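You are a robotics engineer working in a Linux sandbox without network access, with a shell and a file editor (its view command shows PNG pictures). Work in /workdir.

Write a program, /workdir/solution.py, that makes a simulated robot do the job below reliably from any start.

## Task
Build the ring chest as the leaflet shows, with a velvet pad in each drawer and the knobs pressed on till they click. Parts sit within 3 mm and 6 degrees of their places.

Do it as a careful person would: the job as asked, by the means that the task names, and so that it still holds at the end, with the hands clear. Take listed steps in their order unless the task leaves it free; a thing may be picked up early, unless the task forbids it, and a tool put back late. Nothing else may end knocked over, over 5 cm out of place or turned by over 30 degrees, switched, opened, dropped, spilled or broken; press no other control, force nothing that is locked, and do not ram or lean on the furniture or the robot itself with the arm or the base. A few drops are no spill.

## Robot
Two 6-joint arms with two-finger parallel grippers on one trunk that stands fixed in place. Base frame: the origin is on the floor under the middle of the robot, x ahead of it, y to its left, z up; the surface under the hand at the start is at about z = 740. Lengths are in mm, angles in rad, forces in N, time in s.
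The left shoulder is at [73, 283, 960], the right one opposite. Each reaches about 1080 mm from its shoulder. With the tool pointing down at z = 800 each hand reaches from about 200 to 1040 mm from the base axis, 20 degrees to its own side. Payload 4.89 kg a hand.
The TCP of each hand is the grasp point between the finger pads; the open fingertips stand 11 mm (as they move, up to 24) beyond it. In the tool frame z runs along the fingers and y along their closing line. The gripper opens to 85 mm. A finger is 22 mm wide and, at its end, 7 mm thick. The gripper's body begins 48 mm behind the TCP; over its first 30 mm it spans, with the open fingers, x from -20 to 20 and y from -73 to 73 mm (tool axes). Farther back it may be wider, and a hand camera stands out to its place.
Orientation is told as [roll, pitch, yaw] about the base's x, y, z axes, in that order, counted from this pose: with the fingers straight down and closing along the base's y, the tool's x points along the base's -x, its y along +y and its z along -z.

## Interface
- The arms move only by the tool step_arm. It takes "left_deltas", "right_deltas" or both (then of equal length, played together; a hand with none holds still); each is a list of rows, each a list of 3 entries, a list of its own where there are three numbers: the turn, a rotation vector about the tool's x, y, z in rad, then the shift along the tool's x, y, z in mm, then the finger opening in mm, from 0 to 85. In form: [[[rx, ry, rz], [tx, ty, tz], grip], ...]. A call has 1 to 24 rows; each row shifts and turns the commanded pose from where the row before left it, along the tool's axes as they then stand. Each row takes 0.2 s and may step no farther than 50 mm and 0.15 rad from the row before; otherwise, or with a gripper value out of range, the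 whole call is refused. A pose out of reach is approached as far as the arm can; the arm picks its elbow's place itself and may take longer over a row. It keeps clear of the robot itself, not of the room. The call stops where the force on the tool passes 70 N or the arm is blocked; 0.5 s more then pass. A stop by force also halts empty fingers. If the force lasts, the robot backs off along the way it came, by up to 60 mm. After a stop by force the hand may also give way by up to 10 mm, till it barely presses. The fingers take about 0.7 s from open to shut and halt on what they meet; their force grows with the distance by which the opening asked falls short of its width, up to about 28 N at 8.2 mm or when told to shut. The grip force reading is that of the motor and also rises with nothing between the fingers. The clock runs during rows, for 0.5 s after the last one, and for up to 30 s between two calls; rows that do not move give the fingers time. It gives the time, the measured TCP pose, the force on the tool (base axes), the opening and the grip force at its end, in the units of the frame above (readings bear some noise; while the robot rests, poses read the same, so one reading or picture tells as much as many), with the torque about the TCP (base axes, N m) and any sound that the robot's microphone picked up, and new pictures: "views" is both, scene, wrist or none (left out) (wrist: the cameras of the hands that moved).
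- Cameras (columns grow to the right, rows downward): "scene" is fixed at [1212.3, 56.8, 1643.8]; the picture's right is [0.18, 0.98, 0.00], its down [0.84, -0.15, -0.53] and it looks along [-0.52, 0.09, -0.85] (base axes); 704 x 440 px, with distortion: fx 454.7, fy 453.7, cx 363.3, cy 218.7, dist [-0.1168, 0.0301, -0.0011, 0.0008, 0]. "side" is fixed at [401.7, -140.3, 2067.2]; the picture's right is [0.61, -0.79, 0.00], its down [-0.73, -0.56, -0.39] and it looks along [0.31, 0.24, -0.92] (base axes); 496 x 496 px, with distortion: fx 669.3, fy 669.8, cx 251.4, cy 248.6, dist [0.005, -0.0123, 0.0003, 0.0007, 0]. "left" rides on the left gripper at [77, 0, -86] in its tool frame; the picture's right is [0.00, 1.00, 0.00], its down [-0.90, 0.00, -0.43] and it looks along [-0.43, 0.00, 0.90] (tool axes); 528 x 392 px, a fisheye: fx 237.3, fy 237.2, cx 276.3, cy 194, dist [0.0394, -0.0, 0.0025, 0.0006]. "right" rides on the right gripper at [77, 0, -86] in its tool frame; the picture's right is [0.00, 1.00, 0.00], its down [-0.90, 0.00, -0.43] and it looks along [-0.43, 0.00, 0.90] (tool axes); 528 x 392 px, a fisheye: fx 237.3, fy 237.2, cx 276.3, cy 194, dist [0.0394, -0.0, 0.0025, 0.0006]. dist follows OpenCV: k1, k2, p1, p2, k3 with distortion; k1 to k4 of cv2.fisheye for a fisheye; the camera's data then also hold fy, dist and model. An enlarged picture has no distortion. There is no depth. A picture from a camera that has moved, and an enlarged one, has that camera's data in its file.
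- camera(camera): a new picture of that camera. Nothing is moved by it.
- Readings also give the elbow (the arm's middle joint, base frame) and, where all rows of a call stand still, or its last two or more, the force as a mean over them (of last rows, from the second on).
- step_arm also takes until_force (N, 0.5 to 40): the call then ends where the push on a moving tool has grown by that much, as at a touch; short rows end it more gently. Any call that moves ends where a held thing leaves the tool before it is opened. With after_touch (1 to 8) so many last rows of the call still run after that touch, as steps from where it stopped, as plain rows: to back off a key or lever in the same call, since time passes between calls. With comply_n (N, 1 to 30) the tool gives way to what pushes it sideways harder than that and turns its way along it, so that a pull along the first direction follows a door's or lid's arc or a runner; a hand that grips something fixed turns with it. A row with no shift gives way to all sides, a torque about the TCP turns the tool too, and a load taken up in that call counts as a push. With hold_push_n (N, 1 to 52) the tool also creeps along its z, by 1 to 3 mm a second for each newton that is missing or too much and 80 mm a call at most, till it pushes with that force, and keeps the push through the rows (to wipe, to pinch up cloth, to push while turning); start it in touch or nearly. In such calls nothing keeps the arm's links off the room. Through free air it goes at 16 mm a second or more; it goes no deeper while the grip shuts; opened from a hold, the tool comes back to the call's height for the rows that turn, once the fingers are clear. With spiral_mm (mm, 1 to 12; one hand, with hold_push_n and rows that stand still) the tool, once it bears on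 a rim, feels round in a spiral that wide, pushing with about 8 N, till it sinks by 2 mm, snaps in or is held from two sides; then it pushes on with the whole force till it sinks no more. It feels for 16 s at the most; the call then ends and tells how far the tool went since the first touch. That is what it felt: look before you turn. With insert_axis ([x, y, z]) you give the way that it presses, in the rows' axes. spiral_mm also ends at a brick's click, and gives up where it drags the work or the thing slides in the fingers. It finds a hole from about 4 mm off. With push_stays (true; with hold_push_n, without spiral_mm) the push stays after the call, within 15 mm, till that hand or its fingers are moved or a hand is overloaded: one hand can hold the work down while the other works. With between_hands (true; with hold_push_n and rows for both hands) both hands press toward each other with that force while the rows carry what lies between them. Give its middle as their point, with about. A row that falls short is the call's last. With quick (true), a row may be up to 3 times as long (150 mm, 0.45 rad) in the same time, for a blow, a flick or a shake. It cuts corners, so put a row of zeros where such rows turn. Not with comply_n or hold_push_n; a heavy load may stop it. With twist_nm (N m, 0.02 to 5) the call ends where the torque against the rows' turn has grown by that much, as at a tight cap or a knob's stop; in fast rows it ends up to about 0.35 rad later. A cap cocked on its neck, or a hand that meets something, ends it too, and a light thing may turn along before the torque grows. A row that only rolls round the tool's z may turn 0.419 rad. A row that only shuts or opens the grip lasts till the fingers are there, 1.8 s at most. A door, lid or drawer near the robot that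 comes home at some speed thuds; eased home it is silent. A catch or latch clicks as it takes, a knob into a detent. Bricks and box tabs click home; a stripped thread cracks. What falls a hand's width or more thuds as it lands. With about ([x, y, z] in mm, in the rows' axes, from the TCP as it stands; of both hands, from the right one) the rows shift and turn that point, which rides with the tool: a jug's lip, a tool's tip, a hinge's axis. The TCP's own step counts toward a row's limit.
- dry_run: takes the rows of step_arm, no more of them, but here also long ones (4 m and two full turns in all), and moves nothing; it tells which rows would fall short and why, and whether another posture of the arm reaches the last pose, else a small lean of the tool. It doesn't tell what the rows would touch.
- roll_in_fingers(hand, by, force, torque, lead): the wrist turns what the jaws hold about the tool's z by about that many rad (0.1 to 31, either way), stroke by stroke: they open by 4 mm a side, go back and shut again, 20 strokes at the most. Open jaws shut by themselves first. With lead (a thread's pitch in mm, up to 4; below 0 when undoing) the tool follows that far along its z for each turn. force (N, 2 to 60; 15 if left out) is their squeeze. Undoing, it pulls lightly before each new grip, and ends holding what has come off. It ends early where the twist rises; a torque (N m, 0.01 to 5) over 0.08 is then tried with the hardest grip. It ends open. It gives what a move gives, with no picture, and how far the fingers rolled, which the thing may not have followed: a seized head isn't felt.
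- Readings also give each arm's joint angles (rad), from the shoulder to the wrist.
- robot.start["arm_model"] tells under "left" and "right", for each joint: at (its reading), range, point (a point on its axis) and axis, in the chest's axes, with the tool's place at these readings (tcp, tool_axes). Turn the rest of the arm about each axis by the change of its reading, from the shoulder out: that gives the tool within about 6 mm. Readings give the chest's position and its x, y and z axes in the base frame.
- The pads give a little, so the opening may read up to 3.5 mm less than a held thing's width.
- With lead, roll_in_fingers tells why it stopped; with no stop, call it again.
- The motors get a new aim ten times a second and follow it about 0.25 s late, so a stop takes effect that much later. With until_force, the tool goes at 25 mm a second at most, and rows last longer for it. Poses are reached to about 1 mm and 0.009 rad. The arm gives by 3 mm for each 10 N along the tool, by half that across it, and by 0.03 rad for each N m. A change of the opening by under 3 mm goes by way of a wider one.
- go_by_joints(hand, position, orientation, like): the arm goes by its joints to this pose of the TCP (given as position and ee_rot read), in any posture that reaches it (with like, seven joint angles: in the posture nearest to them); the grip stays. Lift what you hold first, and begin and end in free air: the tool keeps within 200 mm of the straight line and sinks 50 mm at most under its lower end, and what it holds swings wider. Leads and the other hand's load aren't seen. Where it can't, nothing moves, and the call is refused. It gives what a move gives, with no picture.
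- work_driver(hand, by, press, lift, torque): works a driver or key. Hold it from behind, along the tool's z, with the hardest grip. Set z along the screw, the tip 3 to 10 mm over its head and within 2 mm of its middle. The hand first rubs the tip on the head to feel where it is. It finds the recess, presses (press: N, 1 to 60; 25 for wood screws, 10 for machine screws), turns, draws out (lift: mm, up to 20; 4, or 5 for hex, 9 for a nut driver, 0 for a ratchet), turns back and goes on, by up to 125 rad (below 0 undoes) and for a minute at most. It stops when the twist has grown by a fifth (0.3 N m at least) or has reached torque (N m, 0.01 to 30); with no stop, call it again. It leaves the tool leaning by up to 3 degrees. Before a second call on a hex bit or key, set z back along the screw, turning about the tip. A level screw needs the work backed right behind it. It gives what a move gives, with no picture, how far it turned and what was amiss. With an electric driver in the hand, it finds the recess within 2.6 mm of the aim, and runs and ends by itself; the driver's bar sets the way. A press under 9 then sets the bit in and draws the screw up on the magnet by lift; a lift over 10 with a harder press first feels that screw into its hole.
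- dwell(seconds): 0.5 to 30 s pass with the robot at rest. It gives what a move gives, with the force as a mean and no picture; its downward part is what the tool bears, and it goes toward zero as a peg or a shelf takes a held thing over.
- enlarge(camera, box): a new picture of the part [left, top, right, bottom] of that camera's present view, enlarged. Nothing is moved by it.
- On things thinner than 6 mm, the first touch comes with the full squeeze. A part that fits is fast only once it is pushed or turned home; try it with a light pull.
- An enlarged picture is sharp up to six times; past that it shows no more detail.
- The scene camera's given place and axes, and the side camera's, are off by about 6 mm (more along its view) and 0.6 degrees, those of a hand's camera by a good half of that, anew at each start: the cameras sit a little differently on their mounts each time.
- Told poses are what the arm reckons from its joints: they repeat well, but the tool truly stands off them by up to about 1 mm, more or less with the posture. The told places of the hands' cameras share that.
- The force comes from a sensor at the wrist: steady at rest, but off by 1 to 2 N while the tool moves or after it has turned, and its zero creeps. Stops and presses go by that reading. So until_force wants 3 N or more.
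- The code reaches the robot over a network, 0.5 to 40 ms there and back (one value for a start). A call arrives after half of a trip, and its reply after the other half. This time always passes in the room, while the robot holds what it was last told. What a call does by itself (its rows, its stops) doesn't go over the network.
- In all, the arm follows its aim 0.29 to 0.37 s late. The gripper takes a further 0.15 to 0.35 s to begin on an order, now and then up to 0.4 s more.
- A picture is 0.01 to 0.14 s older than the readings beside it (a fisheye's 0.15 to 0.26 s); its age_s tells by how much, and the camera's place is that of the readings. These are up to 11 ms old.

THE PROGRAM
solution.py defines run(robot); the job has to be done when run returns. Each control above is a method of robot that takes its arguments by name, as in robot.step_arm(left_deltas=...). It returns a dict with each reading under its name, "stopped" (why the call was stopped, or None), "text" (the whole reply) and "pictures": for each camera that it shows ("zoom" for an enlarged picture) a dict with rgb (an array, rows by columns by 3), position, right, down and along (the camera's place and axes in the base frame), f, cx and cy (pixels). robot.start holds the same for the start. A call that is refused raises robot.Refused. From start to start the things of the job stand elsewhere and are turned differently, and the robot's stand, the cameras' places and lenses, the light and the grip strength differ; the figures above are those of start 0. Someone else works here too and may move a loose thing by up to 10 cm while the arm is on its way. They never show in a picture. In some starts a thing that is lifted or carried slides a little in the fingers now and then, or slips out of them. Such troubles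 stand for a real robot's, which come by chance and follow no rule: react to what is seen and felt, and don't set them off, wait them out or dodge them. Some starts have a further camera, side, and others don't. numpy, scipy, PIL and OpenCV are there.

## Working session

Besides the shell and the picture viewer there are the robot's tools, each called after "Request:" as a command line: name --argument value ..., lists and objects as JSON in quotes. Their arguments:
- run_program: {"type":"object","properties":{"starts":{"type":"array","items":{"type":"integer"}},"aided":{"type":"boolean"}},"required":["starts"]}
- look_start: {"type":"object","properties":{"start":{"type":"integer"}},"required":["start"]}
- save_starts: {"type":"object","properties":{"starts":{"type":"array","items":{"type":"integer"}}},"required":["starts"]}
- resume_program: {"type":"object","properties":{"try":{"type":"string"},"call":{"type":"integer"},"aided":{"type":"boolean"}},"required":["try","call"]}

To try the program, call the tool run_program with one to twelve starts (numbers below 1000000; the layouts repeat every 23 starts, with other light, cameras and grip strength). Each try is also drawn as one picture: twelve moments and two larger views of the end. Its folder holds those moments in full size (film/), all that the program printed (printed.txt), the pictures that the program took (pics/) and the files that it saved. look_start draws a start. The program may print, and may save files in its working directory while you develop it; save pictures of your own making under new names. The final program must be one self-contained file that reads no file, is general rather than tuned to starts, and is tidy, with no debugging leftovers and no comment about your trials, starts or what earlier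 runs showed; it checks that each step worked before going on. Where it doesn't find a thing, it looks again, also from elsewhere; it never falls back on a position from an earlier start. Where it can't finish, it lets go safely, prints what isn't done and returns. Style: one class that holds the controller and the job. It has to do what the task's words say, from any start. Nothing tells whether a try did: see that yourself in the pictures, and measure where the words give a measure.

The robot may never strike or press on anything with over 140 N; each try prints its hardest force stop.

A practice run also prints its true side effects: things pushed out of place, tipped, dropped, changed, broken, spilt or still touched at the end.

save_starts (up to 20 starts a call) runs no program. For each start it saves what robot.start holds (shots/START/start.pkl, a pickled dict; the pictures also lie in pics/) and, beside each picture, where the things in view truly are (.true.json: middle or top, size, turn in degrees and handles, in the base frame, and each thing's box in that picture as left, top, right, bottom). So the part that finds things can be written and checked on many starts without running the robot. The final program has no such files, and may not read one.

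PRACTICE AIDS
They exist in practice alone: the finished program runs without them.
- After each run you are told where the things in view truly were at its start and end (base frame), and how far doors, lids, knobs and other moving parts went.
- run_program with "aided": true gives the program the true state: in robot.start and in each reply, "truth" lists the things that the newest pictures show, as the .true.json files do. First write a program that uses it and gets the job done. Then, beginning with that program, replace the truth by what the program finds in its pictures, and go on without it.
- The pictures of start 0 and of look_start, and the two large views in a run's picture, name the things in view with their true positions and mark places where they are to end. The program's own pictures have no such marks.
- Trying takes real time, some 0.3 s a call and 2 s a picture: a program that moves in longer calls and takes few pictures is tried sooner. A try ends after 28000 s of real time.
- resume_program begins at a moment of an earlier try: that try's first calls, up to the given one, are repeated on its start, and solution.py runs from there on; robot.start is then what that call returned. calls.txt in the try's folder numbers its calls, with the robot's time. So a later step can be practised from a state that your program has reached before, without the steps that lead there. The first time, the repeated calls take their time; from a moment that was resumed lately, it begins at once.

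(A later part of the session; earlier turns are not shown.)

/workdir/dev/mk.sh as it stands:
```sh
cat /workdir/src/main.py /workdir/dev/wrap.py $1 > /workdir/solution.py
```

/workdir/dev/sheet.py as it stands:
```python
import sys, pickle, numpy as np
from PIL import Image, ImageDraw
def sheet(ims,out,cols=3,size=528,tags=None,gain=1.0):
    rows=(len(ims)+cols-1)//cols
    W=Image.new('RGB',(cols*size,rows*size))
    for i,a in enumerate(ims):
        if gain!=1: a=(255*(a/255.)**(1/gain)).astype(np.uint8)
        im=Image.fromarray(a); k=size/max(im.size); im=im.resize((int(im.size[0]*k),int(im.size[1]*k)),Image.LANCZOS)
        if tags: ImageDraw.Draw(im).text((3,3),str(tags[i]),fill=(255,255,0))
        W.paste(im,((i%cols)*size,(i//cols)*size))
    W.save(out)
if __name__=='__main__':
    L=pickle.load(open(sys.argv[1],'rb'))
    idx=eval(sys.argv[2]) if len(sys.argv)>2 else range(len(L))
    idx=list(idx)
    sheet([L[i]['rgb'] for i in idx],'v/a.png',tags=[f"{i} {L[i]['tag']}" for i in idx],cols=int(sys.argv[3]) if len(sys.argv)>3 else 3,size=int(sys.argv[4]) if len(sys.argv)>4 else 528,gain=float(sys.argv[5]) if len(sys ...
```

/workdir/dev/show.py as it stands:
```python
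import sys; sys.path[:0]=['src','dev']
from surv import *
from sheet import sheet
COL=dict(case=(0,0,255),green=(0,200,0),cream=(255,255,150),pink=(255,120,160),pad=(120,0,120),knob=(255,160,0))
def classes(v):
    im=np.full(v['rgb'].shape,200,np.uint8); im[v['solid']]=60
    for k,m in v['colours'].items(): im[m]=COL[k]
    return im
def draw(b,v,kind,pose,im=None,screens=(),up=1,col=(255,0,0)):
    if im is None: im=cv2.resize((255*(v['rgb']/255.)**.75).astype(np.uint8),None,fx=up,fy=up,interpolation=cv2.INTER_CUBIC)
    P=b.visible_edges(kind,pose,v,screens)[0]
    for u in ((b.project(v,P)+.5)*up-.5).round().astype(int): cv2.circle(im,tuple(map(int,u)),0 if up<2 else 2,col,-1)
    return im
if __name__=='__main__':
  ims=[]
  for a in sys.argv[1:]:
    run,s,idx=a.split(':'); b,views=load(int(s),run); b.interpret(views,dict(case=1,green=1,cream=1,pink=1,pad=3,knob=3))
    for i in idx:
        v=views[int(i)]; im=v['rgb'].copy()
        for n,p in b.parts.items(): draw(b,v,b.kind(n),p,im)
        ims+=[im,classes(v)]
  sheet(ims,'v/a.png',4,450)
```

```bash
cd /workdir && sed -n 790,1141p src/main.py
```

```text
    def paint(self, view, corners, value):
        outline = self.project(view, corners).clip(-1e4, 1e4).round().astype(np.int32)
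        cv2.fillConvexPoly(view["open"], cv2.convexHull(outline), value)

    def cover(self, view, blocks):
        """Marks the pixels of these blocks as explained."""
        for corners in apply(blocks, CUBE):
            self.paint(view, corners, 0)

    def survey(self):
        """Finds the table, the leaflet and every loose part; looks from more places for any missing."""
        wanted = {"case": 1, **{colour: 1 for colour in SLOTS if colour not in self.shelved},
                  "pad": len(SLOTS) - len(self.lined), "knob": len(SLOTS) - len(self.knobbed)}
        views = []
        for stands in ({"left": [(790, 190, 8), (790, 430, 8)], "right": [(790, -40, 8), (790, -280, 8)]},
                       {"left": [(680, 120, 0), (850, 300, 0), (780, 560, 0)],
                        "right": [(680, -60, 0), (850, -180, 0), (780, -480, 0)]}):
            for hand in SIDES:
                self.park(OTHER[hand])
                for x, y, tilt in stands[hand]:
                    self.travel(hand, frame(x, y, 1030 if tilt else 990, tilt=tilt), 85)
                    views.append(self.look(hand))
            self.interpret(views, wanted)
            if len(self.parts) == sum(wanted.values()):
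                break

    def interpret(self, views, wanted):
        for view in views:
            self.classify(view)
        self.find_table(views)
        self.find_leaflet(views)
        self.parts = {}
        for colour, count in wanted.items():
            self.find_parts(views, colour, count)

    def classify(self, view):
        """Sorts the pixels by their colour against the table's."""
        smooth = cv2.GaussianBlur(view["rgb"].astype(np.float32), (0, 0), 0.8) + 4
        ground = lattice(680, 1000, -150, 150, 10) + [0, view["pose"][1, 3], self.level[view["hand"]]]
        table = [np.nanmedian(self.sample(view, smooth[..., k], ground, np.nan)) for k in range(3)]
        shade = np.log(smooth / table)
        red, blue, light = shade[..., 0] - shade[..., 1], shade[..., 2] - shade[..., 1], shade.mean(2)
        cream = (red - blue > 0.07) & (blue < -0.04) & (blue > -0.3) & (red < 0.16) & (light > -0.9)
        view["light"] = light
        view["colours"] = colours = {
            "case": (blue > 0.18) & (blue - red > 0.25),
            "green": (red < -0.11) & (blue < 0.06),
            "cream": cv2.dilate(cv2.erode(np.uint8(cream), np.ones((3, 3))), np.ones((7, 7))) > 0,
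            "pink": (red > 0.15) & (blue > -0.07),
            "pad": (light < -0.6) & (abs(red) < 0.15) & (abs(blue - 0.05) < 0.15),
            "knob": (blue < -0.25) & (red > -0.05)}
        view["solid"] = np.any([*colours.values(), light < -0.7], 0)

    def find_table(self, views):
        grid = lattice(450, 1100, -700, 700, 10)
        bare = np.any([self.sample(view, ~view["solid"], grid + [0, 0, self.level[view["hand"]]])
                       for view in views], 0).astype(np.uint8)
        _, labels, sizes, _ = cv2.connectedComponentsWithStats(cv2.erode(bare, np.ones((2, 2))))
        cells = grid[labels == 1 + sizes[1:, cv2.CC_STAT_AREA].argmax()]
        hull = ConvexHull(cells[:, :2])
        self.table = hull.equations
        for view in views:
            view["open"] = np.zeros(view["light"].shape, np.uint8)
            rim = cells[hull.vertices] + [0, 0, self.level[view["hand"]]]
            self.paint(view, np.vstack([rim, rim + [0, 0, 10]]), 1)
            self.cover(view, view["screens"][:-1])

    def find_leaflet(self, views):
        """Finds the leaflet by its foot: a long straight step from the table to white paper."""
        grid = lattice(900, 1250, -700, 700, 3)[:, ::3]
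        best = 0.3, None
        for heading in range(-30, 31):
            turned = frame(1075, 0, 0, heading) @ frame(-1075)
            step = 0
            for view in views:
                light = np.where(view["solid"], np.nan, view["light"])
                seen = self.sample(view, light, apply(turned, grid) + [0, 0, self.level[view["hand"]]], np.nan)
                step = np.fmax(step, np.clip((seen[3:] - seen[:-3] - 0.08) / 0.15, 0, 1))
            score = cv2.blur(step, (47, 1), borderType=cv2.BORDER_CONSTANT)
            if score.max() > best[0]:
                x, y, _ = grid[np.unravel_index(score.argmax(), score.shape)]
                best = score.max(), turned @ frame(x, y, min(self.level.values()))
        if best[1] is not None:
            self.leaflet = best[1] @ frame(tilt=-30) @ block(-5, 150, -235, 235, -10, 330)[None]
        for view in views:
            self.cover(view, self.leaflet)

    def find_parts(self, views, colour, count):
        """Finds the parts of one colour, the plainest first."""
        kind = self.kind(colour)
        headings = {"case": range(0, 180, 6), "knob": [0]}.get(kind, range(-90, 90, 6))
        for number in range(count):
            finds = [(*find, view) for view in views
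                     for find in self.silhouettes(view, colour, frame(heading=headings))]
            score, pose, view = max(finds, key=lambda find: find[0], default=(0, None, None))
            if score < 0.45:
                return
            name = f"{kind} {number}" if kind in ("pad", "knob") else colour
            self.parts[name] = self.oriented(kind, pose, view)
            self.scores[name] = score
            for view in views:
                self.cover(view, swell(self.bulk(name), 8 if kind == "knob" else 4))

    def silhouettes(self, view, colour, rests):
        """Yields, for each patch of the colour, the best score and pose of the part's silhouette.

        The rests are the poses to try, for a part at the origin.
        """
        solids = SOLIDS[self.kind(colour)]
        middle = np.vstack(solids).mean(0)
        own = view["colours"][colour] & (view["open"] > 0)
        mixed = colour == "case" or colour in self.lined
        evidence = np.where(own | (view["solid"] & mixed), 1, view["solid"] - 1.0) * view["open"]
        evidence, own = np.pad(np.float32(evidence), 300), np.pad(np.uint8(own), 300)
        _, _, patches, centres = cv2.connectedComponentsWithStats(own)
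        for (left, top, width, height, area), centre in zip(patches[1:], centres[1:]):
            best = 0, None
            for rest in rests:
                place = self.ground(view, centre - 300, apply(rest, middle[None])[0, 2])
                pose = frame(*(place - apply(rest, middle[None])[0])) @ rest
                outlines = [self.project(view, apply(pose, corners)) + 300 for corners in solids]
                corner = np.vstack(outlines).min(0).astype(int) - 5
                size = np.vstack(outlines).max(0).astype(int) + 6 - corner
                if size.max() > 500 or not 0.1 < area / (size - 10).prod() < 3:
                    break
                shape = np.zeros(size[::-1], np.float32)
                for outline in outlines:
                    outline = outline - 0.7 * unit(outline - centre) - corner
                    cv2.fillConvexPoly(shape, cv2.convexHull(np.int32(outline * 16)), 1, shift=4)
                low = np.maximum(np.minimum(corner, [left, top]) - size // 4, 0)
                high = np.maximum(corner + size, [left + width, top + height]) + size // 4
                fits = cv2.matchTemplate(evidence[low[1]:high[1], low[0]:high[0]], shape, cv2.TM_CCORR)
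                _, total, _, at = cv2.minMaxLoc(fits)
                x, y = low + at
                rim = cv2.dilate(shape, np.ones((11, 11))) > cv2.dilate(shape, np.ones((5, 5)))
                score = total / shape.sum() - 0.6 * own[y:y + size[1], x:x + size[0]][rim].mean()
                if score > best[0]:
                    moved = self.ground(view, centre - 300 + low + at - corner, place[2] - self.level[view["hand"]])
                    best = score, frame(*(moved - place)) @ pose
            yield best

    def ground(self, view, pixel, height):
        """The point seen at this pixel, if it is so high over the table."""
        camera = self.camera(view)
        ray = camera[:3, :3] @ [pixel[0] - view["cx"], pixel[1] - view["cy"], view["f"]]
        return camera[:3, 3] + ray * (self.level[view["hand"]] + height - camera[2, 3]) / ray[2]

    def oriented(self, kind, pose, view):
        """Refines a rough find. The case's front is where the longer line of its label is."""
        if kind == "case":
            letters = lattice(-4, 5, 14, 24, 1).reshape(-1, 3)
            letters = np.vstack([letters, letters * [1, -1, 1]]) + [0, 0, LID_TOP]
            poses = pose @ frame(heading=[0, 90, 180, 270])
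            poses = np.array([self.fit(kind, each, view, ON_TABLE, 5)[0] for each in poses])
            front, back = (self.sample(view, view["light"], apply(poses, letters + [x, 0, 0])).mean(1)
                           for x in (-10.5, 6))
            return poses[(front - back).argmax()]
        return self.fit(kind, pose, view, ON_TABLE, 4)[0]

    def calibrate(self):
        """Finds how each camera really sits, and the table's height, from views round one part."""
        for hand in sorted(set(SIDES) - self.calibrated):
            self.park(OTHER[hand])
            names = sorted((name for name in self.parts if self.kind(name) in ("pad", "drawer")),
                           key=lambda name: norm(self.parts[name][:3, 3] - self.base[hand]) + 200 * (name == "cream"))
            for name in names:
                middle = self.parts[name][:3, 3] + [0, 0, 12]
                reach = middle - self.base[hand]
                heading = np.degrees(np.arctan2(reach[1], reach[0])) + np.array([-70, 0, 70, 0])
                stands = frame(*middle, heading, np.array([10, 32, 10, -12])) @ frame(0, 0, 90)
                if self.is_clear(hand, stands, 85, margin=15):
                    break
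            else:
                raise RuntimeError(f"the {hand} hand has no part to look at")
            views = []
            for stand in stands:
                self.travel(hand, stand, 85)
                views.append(self.look(hand, swell(self.bulk(name), 8)))
            self.solve_mount(hand, name, views)
            self.calibrated.add(hand)
            if len(self.calibrated) == len(SIDES):
                self.survey()

    def solve_mount(self, hand, name, views):
        kind, told = self.kind(name), self.mount[hand]
        corners = np.vstack(SOLIDS[kind])[::3]
        seen = []
        for view in views:
            pose, match = self.fit(kind, self.parts[name], view, LOOSE, 14, self.screens(name))
            pose, match = self.fit(kind, pose, view, LOOSE, 2, self.screens(name))
            if match < 0.4:
                raise RuntimeError(f"the {name} isn't where it was seen")
            rays = apply(inv(self.camera(view)) @ pose, corners)
            seen.append(rays[:, :2] / rays[:, 2:])

        def misfit(values):
            camera, part = told @ twist(values[:6]), frame(*values[6:])
            rays = apply(inv(np.array([view["pose"] for view in views]) @ camera) @ part, corners)
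            return 180 * (rays[..., :2] / rays[..., 2:] - seen).ravel()

        answer = least_squares(misfit, np.r_[np.zeros(6), coordinates(self.parts[name])[:4]], x_scale="jac")
        self.rms = answer.fun.std()
        if answer.fun.std() > 0.4:
            raise RuntimeError(f"the {hand} camera's views don't agree")
        self.mount[hand], self.level[hand] = told @ twist(answer.x[:6]), answer.x[8]

    def screens(self, name):
        """The blocks of everything that may hide this part."""
        blocks = [self.others(name)] + [self.load(hand) for hand in self.held]
        if name == "case":
            blocks += [self.parts[name] @ SLOTS[colour] @ BULK["drawer"] for colour in self.shelved]
            blocks += [self.parts[name] @ SLOTS[colour] @ KNOB_SEAT @ BULK["knob"] for colour in self.knobbed]
        if name in self.lined:
            blocks.append(self.parts[name] @ PAD_SEAT @ BULK["pad"])
        return swell(np.concatenate(blocks), 1.5)

    def locate(self, name, view, freedom=ON_TABLE):
        """Measures a standing part's pose in a close view."""
        guess = self.parts[name].copy()
        guess[2, 3] = self.level[view["hand"]]
        pose, match = self.fit(self.kind(name), guess, view, freedom, 4, self.screens(name))
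        if match < 0.4:
            raise RuntimeError(f"the {name} isn't where it was seen")
        self.parts[name] = pose
        return pose

    @staticmethod
    def edge_model(solids):
        """Points along the edges of convex solids, with the faces that meet there."""
        rows, planes = [], []
        for number, corners in enumerate(solids):
            hull = ConvexHull(corners)
            planes.append(np.unique(hull.equations.round(5), axis=0))
            for face, neighbours in enumerate(hull.neighbors):
                for opposite, neighbour in enumerate(neighbours):
                    normals = hull.equations[[face, neighbour], :3]
                    a, b = corners[np.delete(hull.simplices[face], opposite)]
                    if neighbour < face or normals[0] @ normals[1] > 0.9999:
                        continue
                    if len(corners) == 24 and norm(b - a) < 2.5:
                        continue
                    count = max(1, int(norm(b - a) / 1.5))
                    rows += [(a + (b - a) * (k + 0.5) / count, unit(b - a), normals, number) for k in range(count)]
        points, tangents, normals, owners = map(np.array, zip(*rows))
        return dict(points=points, tangents=tangents, normals=normals, owners=owners, planes=planes)

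    def visible_edges(self, kind, pose, view, screens):
        """The points and tangents of the edges that a view shows of a part so placed."""
        model = self.edges[kind]
        eye = self.camera(view)[:3, 3]
        points, normals = model["points"], model["normals"]
        rays = unit(apply(inv(pose), eye[None]) - points)
        facing = (normals @ rays[:, :, None])[..., 0] > 0
        outline = facing[:, 0] != facing[:, 1]
        sharp = (normals[:, 0] * normals[:, 1]).sum(1) < 0.95
        keep = np.nonzero(outline | (sharp & facing[:, 0]))[0]
        for number, planes in enumerate(model["planes"]):
            slope = rays[keep] @ planes[:, :3].T + 1e-12
            distance = -(points[keep] @ planes[:, :3].T + planes[:, 3] - 0.05) / slope
            enter = np.where(slope < 0, distance, -np.inf).max(1)
            leave = np.where(slope > 0, distance, np.inf).min(1)
            keep = keep[(enter >= leave) | (leave < 0.3) | (model["owners"][keep] == number)]
        placed = apply(pose, points[keep])
        shown = ~hidden(eye, placed, np.concatenate([view["screens"], np.reshape(screens, (-1, 4, 4))]))
        shown &= placed[:, 2] > self.level[view["hand"]] + 1.2
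        pixels = self.project(view, placed)
        shown &= ((pixels > 4) & (pixels < np.array(view["rgb"].shape[1::-1]) - 5)).all(1)
        return placed[shown], model["tangents"][keep][shown] @ pose[:3, :3].T, outline[keep][shown]

    def scan_edges(self, view, points, tangents, pivot, reach):
        """Measures how steep the picture is across each edge, up to reach pixels to each side.

        Also gives how far each edge moves across itself as the part moves about the pivot.
        """
        pixels = self.project(view, points)
        along = unit(self.project(view, points + 0.1 * tangents) - pixels)
        normals = along[:, ::-1] * [-1, 1]
        offsets = np.arange(-2 * reach - 2, 2 * reach + 3) / 2
        image = cv2.GaussianBlur(view["rgb"].astype(np.float32), (0, 0), 0.8)
        profile = 0
        for shift in range(-2, 3):
            places = (pixels + shift * along)[:, None] + offsets[:, None] * normals[:, None]
            profile += cv2.remap(image, places.astype(np.float32), None, cv2.INTER_LINEAR,
                                 borderMode=cv2.BORDER_REPLICATE) / 5
        steepness = norm(profile[:, 3:-1] - profile[:, 1:-3], axis=2)
        camera = self.camera(view)
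        rays = apply(inv(camera), points)
        push = np.c_[normals, -(normals * rays[:, :2]).sum(1) / rays[:, 2]] * view["f"] / rays[:, 2:]
        push = push @ camera[:3, :3].T @ pivot[:3, :3]
        return steepness, np.c_[np.cross(apply(inv(pivot), points), push), push]

    def fit(self, kind, pose, view, freedom, reach, screens=(), pivot=None):
        """Fits a part's edges to a view, from up to reach mm away.

        The freedom is counted in the pivot's axes. Gives the pose and the share of its
        outline that lies on edges of the picture.
        """
        pivot = frame(*pose[:3, 3]) if pivot is None else pivot
        moved, match = np.zeros(6), 0.0
        for stage, span in enumerate((reach, 0.7, 0.5, 0.4, 0.3, 0.3)):
            points, tangents, outline = self.visible_edges(kind, pose, view, screens)
            if outline.sum() < 12:
                return pose, 0.0
            scale = view["f"] / norm(points.mean(0) - self.camera(view)[:3, 3])
            pixels = max(span * scale, 1.5)
            steepness, slopes = self.scan_edges(view, points, tangents, pivot, int(1.5 * pixels) + 1)
            if stage == 0:
                change = self.search(steepness, slopes, np.array(freedom), pixels)
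            else:
                offsets, weights = self.peaks(steepness, pixels)
                match = np.mean(((weights > 0.1) & (abs(offsets) < pixels))[outline])
                prior, change = np.array(freedom) ** -2.0, np.zeros(6)
                for _ in range(5):
                    trust = weights / (1 + (3 * (offsets - slopes @ change) / pixels) ** 2) / pixels
                    change = np.linalg.solve(slopes.T * trust @ slopes + np.diag(prior),
                                             slopes.T * trust @ offsets - prior * moved)
            moved += change
            pose = pivot @ twist(change) @ inv(pivot) @ pose
        return pose, match

    @staticmethod
    def search(steepness, slopes, freedom, reach):
        """The motion that lays most edges on steps of the picture, found by narrowing trials."""
        some = np.linspace(0, len(slopes) - 1, min(len(slopes), 300)).astype(int)
        response, slopes = np.clip((steepness[some] - 2) / 20, 0, 1), slopes[some]
        middle = response.shape[1] // 2
        spread = np.minimum(freedom, 0.35 * reach / np.sqrt((slopes ** 2).mean(0) + 1e-9))
        dice = np.random.default_rng(0)
        best = np.zeros((1, 6))
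        for share in (1, 0.5, 0.25, 0.12, 0.06, 0.03):
            trials = np.vstack([best, dice.choice(best, 2500) + dice.normal(size=(2500, 6)) * spread * share])
            blurred = gaussian_filter1d(response, max(0.25 * share * reach, 1), axis=1)
            columns = (2 * trials @ slopes.T + middle).round().astype(int).clip(0, 2 * middle)
            merit = blurred[np.arange(len(slopes)), columns].mean(1)
            merit *= np.exp(-0.01 * ((trials / freedom) ** 2).sum(1))
            best = trials[np.argsort(-merit)[:40]]
        return best[0]

    @staticmethod
    def peaks(steepness, reach):
        """For each edge, the offset in pixels of the plainest step near it, and a weight."""
        before, peak, after = steepness[:, :-2], steepness[:, 1:-1], steepness[:, 2:]
        offsets = (np.arange(peak.shape[1]) - peak.shape[1] // 2) / 2
        merit = peak * ((peak > before) & (peak >= after)) * np.exp(-0.5 * (offsets / (0.6 * reach)) ** 2)
        best = np.arange(len(peak)), merit.argmax(1)
        bend = np.minimum(before[best] - 2 * peak[best] + after[best], -1e-6)
        nudge = np.clip(0.25 * (before[best] - after[best]) / bend, -0.5, 0.5)
        return offsets[best[1]] + nudge, np.clip((peak[best] - 1.5) / 15, 0, 1) * (merit[best] > 0)


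def run(robot):
    ChestBuilder(robot).run()
```

```bash
cd /workdir && sh dev/mk.sh && python3 -c "import solution"
```

```text
(no output)
```

Request:
run_program --starts '[8]'

```text
start 8: the program ran to its end; ended at 382 s after 190 calls; force stops 0; side effects: none; picture: runs/012_start8/film.png
truly, at the start (base frame, mm): ring chest case middle [790.0, 179.0, 796.0], turned -117.0 degrees; ring drawer middle [728.0, 328.0, 755.0], turned -96.0 degrees; velvet ring pad middle [702.0, -166.0, 751.0], turned -12.0 degrees; ring drawer middle [701.0, 441.0, 755.0], turned -70.0 degrees; velvet ring pad middle [850.0, -167.0, 751.0], turned -95.0 degrees; ring drawer middle [941.0, 288.0, 755.0], turned -98.0 degrees; velvet ring pad middle [887.0, 32.0, 751.0], turned -76.0 degrees; brass drawer knob middle [878.0, 221.0, 748.0], turned 27.0 degrees; brass drawer knob middle [632.0, -45.0, 748.0], turned 92.0 degrees; brass drawer knob middle [903.0, 163.0, 748.0], turned 83.0 degrees
truly, at the end (base frame, mm): ring chest case middle [795.0, 173.0, 796.0], turned -116.0 degrees; ring drawer middle [789.0, 176.0, 761.0], turned -116.0 degrees; velvet ring pad middle [706.0, 441.0, 754.0], turned -69.0 degrees; ring drawer middle [702.0, 441.0, 755.0], turned -70.0 degrees; velvet ring pad middle [850.0, -167.0, 751.0], turned -95.0 degrees; ring drawer middle [941.0, 288.0, 755.0], turned -98.0 degrees; velvet ring pad middle [791.0, 175.0, 760.0], turned -116.0 degrees; brass drawer knob middle [878.0, 221.0, 748.0], turned 27.0 degrees; brass drawer knob middle [632.0, -45.0, 748.0], turned 92.0 degrees; brass drawer knob middle [903.0, 163.0, 748.0], turned 83.0 degrees
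h 0.91 d [ 2.7   0.4  -0.02] [ 0.04 -0.02  0.44]
#89 t=176.9   fit28 drawer [26] match 0.76 d [-0.21  0.13  0.31] [ 0.    0.02 -0.11]
#90 t=180.4 ===== line_drawer cream 195
#99 t=195.8 survey [27, 28, 29, 30] case(796,173,-26) cream(705,442,21) pink(943,288,-7) pad 0(850,-167,-5) pad 1(702,-166,78) knob 0(633,-45,1) knob 1(904,163,1) knob 2(879,223,-0) min 0.84
#99 t=195.8 pick left pad 1 [ 702.42 -165.76  773.37   77.67   -0.     -0.  ]
#102 t=205.9   fit30 pad [31] match 0.77 d [-0.13 -0.8   0.02] [-0.    0.    0.46]
    width 18.2
#109 t=222.3   fit31 pad [32] match 0.82 d [-0.68  0.58 -0.61] [0.98 1.48 0.24]
#109 t=222.3   fit32 drawer [32] match 0.52 d [-0.14  0.45 -0.08] [-0.    0.    0.04]
#114 t=232.9   settled 5 [0.11 0.47 0.  ] [-0.11 -0.01  0.2 ]
   #115 t=235.5 step_arm STOP stopped in row 10 (left hand): the force on the tool changed by as much as was asked; the commanded pose now lies on the row's line, as far along as the tool got
Trouble: the pad stopped 2 mm above the drawer's floor
#127 t=256.3 survey [33, 34, 35, 36] case(796,174,-26) pink(942,289,-7) pad 0(708,441,21) pad 1(850,-168,-6) knob 0(904,162,1) knob 1(633,-45,1) knob 2(878,222,1) min 0.88
#141 t=281.8 survey [33, 34, 35, 36, 37, 38, 39, 40, 41, 42] case(796,174,-26) pink(943,291,-8) pad 0(708,441,21) pad 1(850,-168,-6) knob 0(633,-45,-1) knob 1(904,162,1) knob 2(878,222,1) min 0.88
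Trouble: the cream drawer isn't to be seen
#151 t=303.3 survey [43, 44, 45, 46] case(796,173,-26) pink(943,289,-7) pad 0(708,441,21) pad 1(850,-168,-6) knob 0(904,162,0) knob 1(633,-46,0) knob 2(879,222,-0) min 0.86
#165 t=328.9 survey [43, 44, 45, 46, 47, 48, 49, 50, 51, 52] case(796,173,-26) pink(944,291,-8) pad 0(708,441,21) pad 1(850,-168,-6) knob 0(904,162,0) knob 1(633,-45,-1) knob 2(879,222,-0) min 0.86
Trouble: the cream drawer isn't to be seen
#175 t=350.4 survey [53, 54, 55, 56] case(796,173,-26) pink(944,289,-8) pad 0(708,441,19) pad 1(849,-168,-5) knob 0(903,162,1) knob 1(632,-45,1) knob 2(880,223,-1) min 0.86
#189 t=375.8 survey [53, 54, 55, 56, 57, 58, 59, 60, 61, 62] case(796,173,-26) pink(944,291,-8) pad 0(708,441,19) pad 1(849,-168,-5) knob 0(633,-45,1) knob 1(903,162,1) knob 2(880,223,-1) min 0.86
Trouble: the cream drawer isn't to be seen
Not done: the pad in the cream drawer; the cream drawer in the case; the pad in the pink drawer; the pink drawer in the case; the knob on the green drawer; the knob on the cream drawer; the knob on the pink drawer
END ['green'] ['green'] [] 414
```

```bash
cd /workdir && head -c 7000 runs/012_start8/printed.txt
```

```text
#0 t=0 ===== line_drawer green 0
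#10 t=17.0 survey [0, 1, 2, 3] case(793,178,-28) green(736,329,-6) cream(707,439,20) pink(943,289,-10) pad 0(852,-169,-5) pad 1(705,-168,78) pad 2(888,30,14) knob 0(904,161,1) knob 1(635,-48,1) knob 2(879,224,-2) min 0.81
#19 t=36.6   fit1 drawer [4] match 0.96 d [-5.09 -6.24 -5.13] [ 0.38  0.05 -0.41]
#19 t=36.6   fit2 drawer [4] match 0.96 d [-0.    0.01  0.01] [ 0.01  0.01 -0.  ]
#19 t=36.6   fit3 drawer [5] match 0.87 d [ 1.96 -3.82 -2.63] [ 0.09  0.24 -0.31]
#19 t=36.6   fit4 drawer [5] match 0.87 d [-0.  0. -0.] [ 0.01  0.   -0.  ]
#19 t=36.6   fit5 drawer [6] match 0.99 d [-0.36  2.1  -4.85] [-0.17  0.15 -0.38]
#19 t=36.6   fit6 drawer [6] match 0.99 d [-0.01 -0.02  0.01] [-0.01  0.02  0.01]
#19 t=36.6   fit7 drawer [7] match 1.00 d [-1.84 -3.86 -6.18] [ 0.03  0.17 -0.41]
#19 t=36.6   fit8 drawer [7] match 1.00 d [-0.01  0.01  0.  ] [ 0.01  0.02 -0.  ]
#19 t=36.6   mount [-81.8    1.69  92.2 ] [ 2.41 -2.15 -6.82] [-0.39  0.01 -0.24] level 740.05 rms 0.099
#28 t=54.5   fit9 pad [8] match 0.86 d [-2.13  2.76 -0.68] [-0.17 -0.27 -0.02]
#28 t=54.5   fit10 pad [8] match 0.86 d [0.01 0.   0.01] [-0.01 -0.03  0.01]
#28 t=54.5   fit11 pad [9] match 0.73 d [-0.3  -0.3  -0.08] [ 0.09 -0.01 -0.01]
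#28 t=54.5   fit12 pad [9] match 0.73 d [-0.    0.01  0.  ] [0.01 0.   0.  ]
#28 t=54.5   fit13 pad [10] match 0.96 d [ 3.25  0.34 -0.49] [ 0.02  0.15 -0.05]
#28 t=54.5   fit14 pad [10] match 0.96 d [-0.  0.  0.] [ 0.    0.01 -0.  ]
#28 t=54.5   fit15 pad [11] match 0.92 d [-0.57  0.4  -1.21] [ 0.28 -0.14 -0.12]
#28 t=54.5   fit16 pad [11] match 0.92 d [0.   0.01 0.01] [ 0.03 -0.01  0.  ]
#28 t=54.5   mount [-79.07   3.73  86.52] [ 3.91 -1.02 -1.74] [-0.08 -0.36  0.2 ] level 740.27 rms 0.095
#38 t=74.3 survey [12, 13, 14, 15] case(790,180,-27) green(733,329,-5) cream(705,442,21) pink(942,289,-7) pad 0(850,-168,-6) pad 1(702,-166,78) pad 2(887,32,14) knob 0(633,-45,1) knob 1(904,162,-0) knob 2(879,223,-1) min 0.79
#38 t=74.3 pick left pad 2 [883.08  30.49 775.2   13.51  12.     0.  ]
#41 t=84.1   fit18 pad [16] match 0.85 d [0.86 1.44 0.34] [-0.   -0.    0.52]
    width 18.2
#48 t=99.0   fit19 pad [17] match 0.83 d [-0.21  0.12 -0.35] [-0.13 -0.15  0.22]
#48 t=99.0   fit20 drawer [17] match 0.73 d [-1.22 -1.05 -0.25] [ 0.  -0.  -0.5]
#53 t=109.6   settled 5 [-0.3  -0.59  0.13] [ 0.04  0.16 -0.06]
#57 t=115.8   fit21 drawer [18] match 0.56 d [ 0.86 -0.33 -0.02] [-0.   -0.   -0.17]
#57 t=115.8   fit22 pad [18] match 0.74 d [-0.66 -0.38  1.33] [-0.31  0.39 -0.02]
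#58 t=119.0 ===== shelve_drawer green 122
#67 t=134.3 survey [19, 20, 21, 22] case(793,175,-26) green(734,328,-6) cream(705,442,21) pink(943,289,-7) pad 0(850,-168,-5) pad 1(703,-166,78) knob 0(904,162,0) knob 1(633,-45,1) knob 2(879,222,-1) min 0.84
#69 t=139.7   fit24 case [23] match 0.89 d [ 0.31 -0.12 -0.09] [-0.05 -0.16  0.15]
#69 t=139.7 pick left green [707.11 330.46 764.97  -5.62  25.     0.  ]
#72 t=144.8   fit25 drawer [24] match 0.90 d [-1.62 -0.17 -0.13] [-0.  -0.  -0.4]
    width 58.4
#78 t=155.0   fit26 drawer [25] match 0.74 d [-0.42  0.54  0.4 ] [-0.16 -0.05  1.14]
#81 t=161.9   settled 3 [-0.6  -0.18 -0.06] [-0.11  0.19  0.18]
#89 t=176.9   fit27 case [26] match 0.91 d [ 2.7   0.4  -0.02] [ 0.04 -0.02  0.44]
#89 t=176.9   fit28 drawer [26] match 0.76 d [-0.21  0.13  0.31] [ 0.    0.02 -0.11]
#90 t=180.4 ===== line_drawer cream 195
#99 t=195.8 survey [27, 28, 29, 30] case(796,173,-26) cream(705,442,21) pink(943,288,-7) pad 0(850,-167,-5) pad 1(702,-166,78) knob 0(633,-45,1) knob 1(904,163,1) knob 2(879,223,-0) min 0.84
#99 t=195.8 pick left pad 1 [ 702.42 -165.76  773.37   77.67   -0.     -0.  ]
#102 t=205.9   fit30 pad [31] match 0.77 d [-0.13 -0.8   0.02] [-0.    0.    0.46]
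    width 18.2
#109 t=222.3   fit31 pad [32] match 0.82 d [-0.68  0.58 -0.61] [0.98 1.48 0.24]
#109 t=222.3   fit32 drawer [32] match 0.52 d [-0.14  0.45 -0.08] [-0.    0.    0.04]
#114 t=232.9   settled 5 [0.11 0.47 0.  ] [-0.11 -0.01  0.2 ]
   #115 t=235.5 step_arm STOP stopped in row 10 (left hand): the force on the tool changed by as much as was asked; the commanded pose now lies on the row's line, as far along as the tool got
Trouble: the pad stopped 2 mm above the drawer's floor
#127 t=256.3 survey [33, 34, 35, 36] case(796,174,-26) pink(942,289,-7) pad 0(708,441,21) pad 1(850,-168,-6) knob 0(904,162,1) knob 1(633,-45,1) knob 2(878,222,1) min 0.88
#141 t=281.8 survey [33, 34, 35, 36, 37, 38, 39, 40, 41, 42] case(796,174,-26) pink(943,291,-8) pad 0(708,441,21) pad 1(850,-168,-6) knob 0(633,-45,-1) knob 1(904,162,1) knob 2(878,222,1) min 0.88
Trouble: the cream drawer isn't to be seen
#151 t=303.3 survey [43, 44, 45, 46] case(796,173,-26) pink(943,289,-7) pad 0(708,441,21) pad 1(850,-168,-6) knob 0(904,162,0) knob 1(633,-46,0) knob 2(879,222,-0) min 0.86
#165 t=328.9 survey [43, 44, 45, 46, 47, 48, 49, 50, 51, 52] case(796,173,-26) pink(944,291,-8) pad 0(708,441,21) pad 1(850,-168,-6) knob 0(904,162,0) knob 1(633,-45,-1) knob 2(879,222,-0) min 0.86
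Trouble: the cream drawer isn't to be seen
#175 t=350.4 survey [53, 54, 55, 56] case(796,173,-26) pink(944,289,-8) pad 0(708,441,19) pad 1(849,-168,-5) knob 0(903,162,1) knob 1(632,-45,1) knob 2(880,223,-1) min 0.86
#189 t=375.8 survey [53, 54, 55, 56, 57, 58, 59, 60, 61, 62] case(796,173,-26) pink(944,291,-8) pad 0(708,441,19) pad 1(849,-168,-5) knob 0(633,-45,1) knob 1(903,162,1) knob 2(880,223,-1) min 0.86
Trouble: the cream drawer isn't to be seen
Not done: the pad in the cream drawer; the cream drawer in the case; the pad in the pink drawer; the pink drawer in the case; the knob on the green drawer; the knob on the cream drawer; the knob on the pink drawer
END ['green'] ['green'] [] 414
```

View /workdir/runs/012_start8/film.png

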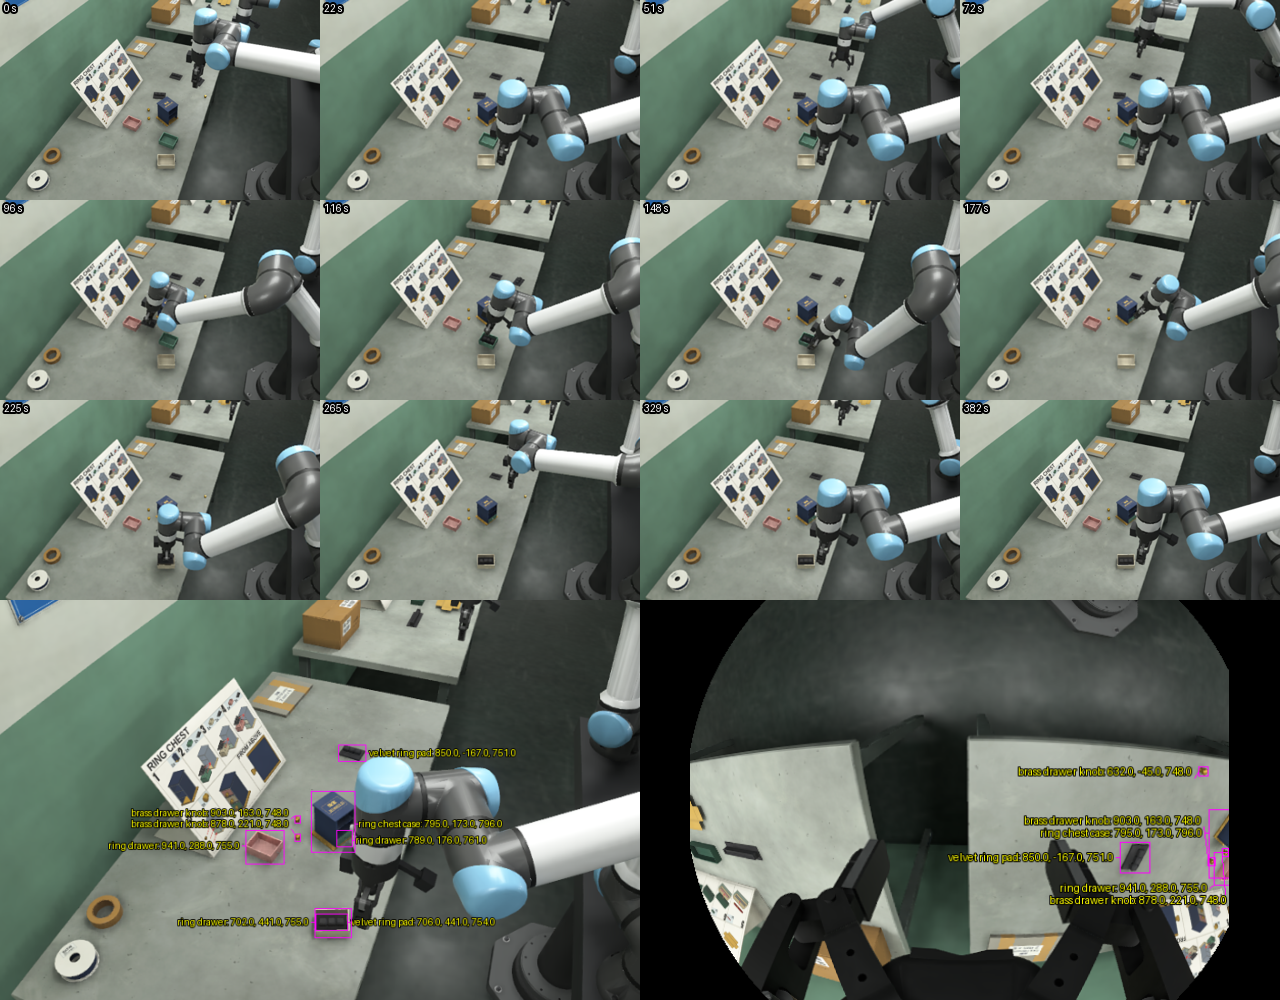

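```bash
cd /workdir && ls runs/012_start8 runs/012_start8/film && sed -n 38,60p runs/012_start8/calls.txt | cut -c1-220; python3 dev/rep.py '012*' 18 19 20 21 22 24 25 26 27 28 31 32
```

```text
runs/012_start8:
calls.txt
film
film.png
log.pkl
pics
printed.txt
solution.py

runs/012_start8/film:
00_0s.png
01_22s.png
02_51s.png
03_72s.png
04_96s.png
05_116s.png
06_148s.png
07_177s.png
08_225s.png
09_265s.png
10_329s.png
11_382s.png
38 74.3 s enlarge
39 79.6 s step_arm
40 84.1 s step_arm
41 84.1 s enlarge
42 85.3 s step_arm
43 87.6 s step_arm
44 88.8 s step_arm
45 90.5 s step_arm
46 96.3 s step_arm
47 99.0 s step_arm
48 99.0 s enlarge
49 101.3 s step_arm
50 103.4 s step_arm
51 105.5 s step_arm
52 107.5 s step_arm
53 109.6 s step_arm
54 112.5 s step_arm
55 114.2 s step_arm
56 115.8 s step_arm
57 115.9 s enlarge
58 119.0 s step_arm
59 122.2 s step_arm
60 122.3 s enlarge
```

View /workdir/v/a.png

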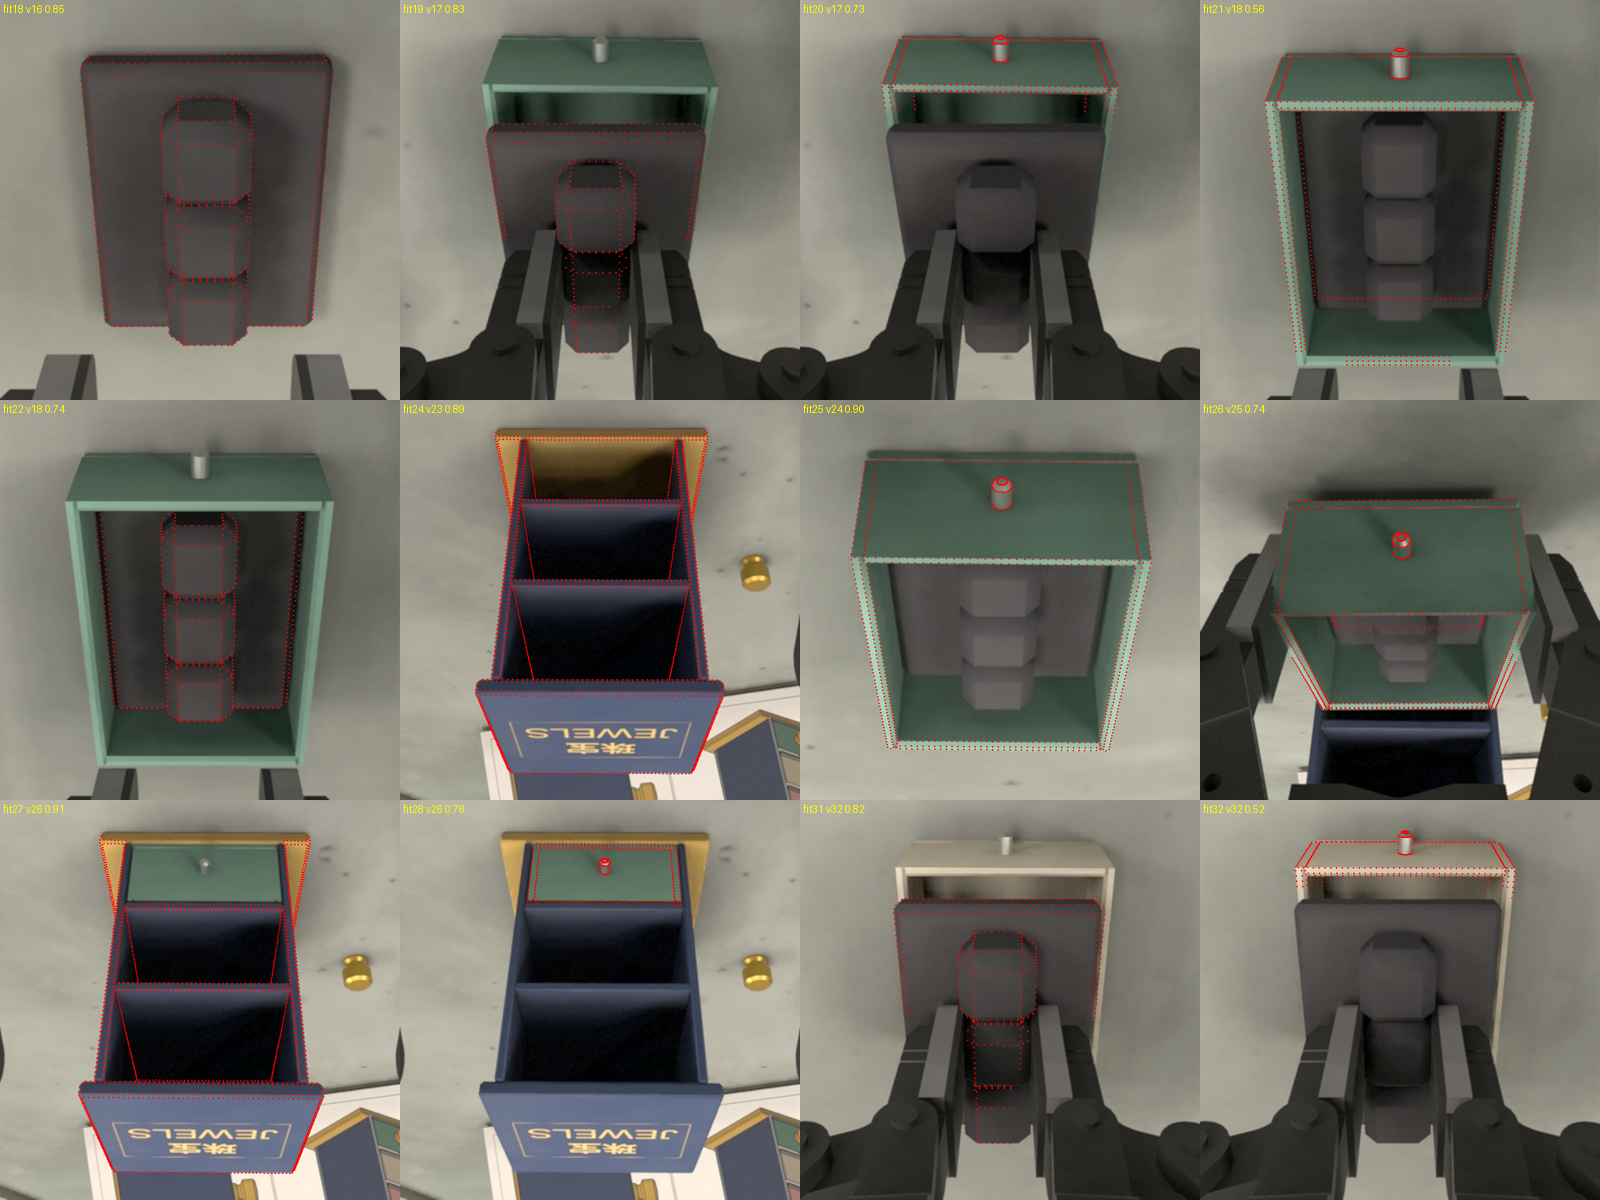

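```bash
cd /workdir && python3 -c "
import cv2,numpy as np
ims=[cv2.imread('runs/012_start8/film/'+f) for f in ['03_72s.png','04_96s.png','05_116s.png','06_148s.png']]
print(ims[0].shape)
h,w=ims[0].shape[:2]
c=[cv2.resize(i[int(h*.25):int(h*.9),int(w*.3):int(w*.85)],None,fx=2,fy=2,interpolation=cv2.INTER_CUBIC) for i in ims]
cv2.imwrite('v/a.png',np.vstack([np.hstack(c[:2]),np.hstack(c[2:])]))"; cat dev/mock.py
```

```text
(400, 640, 3)
import sys,pickle,time; sys.path[:0]=['src','dev']
import main
from main import *
from col import truth
np.set_printoptions(precision=0,suppress=True,linewidth=160)
class R:
    Refused=ZeroDivisionError
    def step_arm(s,until_force=None,**k):
        b=s.b; h='left' if 'left_deltas' in k else 'right'; M=b.aim[h]@TOOL; s.calls+=1
        for rv,t,g in k[h+'_deltas']:
            assert norm(rv)<=.15 and norm(t)<=50,(rv,t); M=M@twist(np.r_[rv,t]); s.rows+=1
        M=M@TOOL
        if h in b.held: g=max(g,b.width(*b.held[h]))
        elif s.closing: g=s.closing
        return {h+'_position':M[:3,3],h+'_ee_rot':Rotation.from_matrix(M[:3,:3]).as_euler('xyz'),h+'_gripper_width':g,'stopped':'touch' if b.holding_case and until_force and h!=b.worker else None,'text':'click',h+'_force':[0,0,0]}
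class M(ChestBuilder):
    def survey(s): pass
    def calibrate(s): pass
    def look(s,h,*a): return dict(hand=h)
    def locate(s,n,v,*a,**k): return s.parts[n]
    def check_held(s,*a): pass
    def check_lining(s,*a): pass
    def shelved_pose(s,c,case,v): return case@SLOTS[c]
    def pick(s,h,n,p,g):
        s.o+=f' {n[0]}{h[0].upper()}'; s.robot.closing=s.width(n,g); super().pick(h,n,p,g); s.robot.closing=0
    def put_down(s,h,p):
        s.o+=f'->{coordinates(p)[[0,1,3]]}'; super().put_down(h,p)
    def routes(s,h,a,b):
        for c in super().routes(h,a,b):
            s.low=max(x[2,3] for x in c)-max(a[2,3],b[2,3]); yield c
    def travel(s,h,*a,**k):
        super().travel(h,*a,**k)
        if h in s.held and s.low>1: s.o+=f'^{s.low:.0f}'
    def attempt(s,action,colour):
        try: action(colour); s.withdraw(); return True
        except RuntimeError as e: s.o+=f' !!{action.__name__} {colour}: {e}'; return False
def make(s,rng=None):
    r=R(); r.start=pickle.load(open(f'shots/{s}/start.pkl','rb')); b=M(r); r.b=b; r.calls=r.rows=r.closing=0; b.o=''
    b.table=ConvexHull([[613,-560],[613,690],[1090,690],[1090,-560]]).equations
    cols=list(np.random.default_rng(s).permutation(list(SLOTS))); cols=[str(c) for c in cols]; n=0
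    for t in truth(s):
        p=frame(*t['centre'][:2],740,t['yaw']+90); k=t['name'].split()[-1]; n+=1
        if k=='case': b.parts['case']=p
        elif k=='drawer': b.parts[cols.pop()]=p@frame(3)
        else: b.parts[f'{k} {n}']=p
    X=[1000,1025,1032,1034,981,1055,1080,1019,1033,1053,1014,1005,1047,1015,1063,1033,1028,1043,1020,1022,1022,1060,1038][s]
    Y=[227,153,288,255,89,-30,171,141,153,118,12,260,180,66,220,-13,59,0,141,275,-77,150,157][s]
    A=[-5,11,-8,-6,7,0,-8,-1,-4,4,-2,0,0,4,5,4,-10,2,-1,9,-3,3,-9][s]
    b.leaflet=frame(X+9,Y,740,A)@frame(tilt=-30)@block(-5,150,-235,235,-10,330)[None]
    return b
if __name__=='__main__':
  main.print=lambda *a:None
  for s in map(int,sys.argv[1:]) if sys.argv[1:] else range(23):
    b=make(s); t=time.time(); b.withdraw(); b.run(); print(s,f'{time.time()-t:.0f}s {b.robot.calls}c {b.robot.rows}r',b.o)
```

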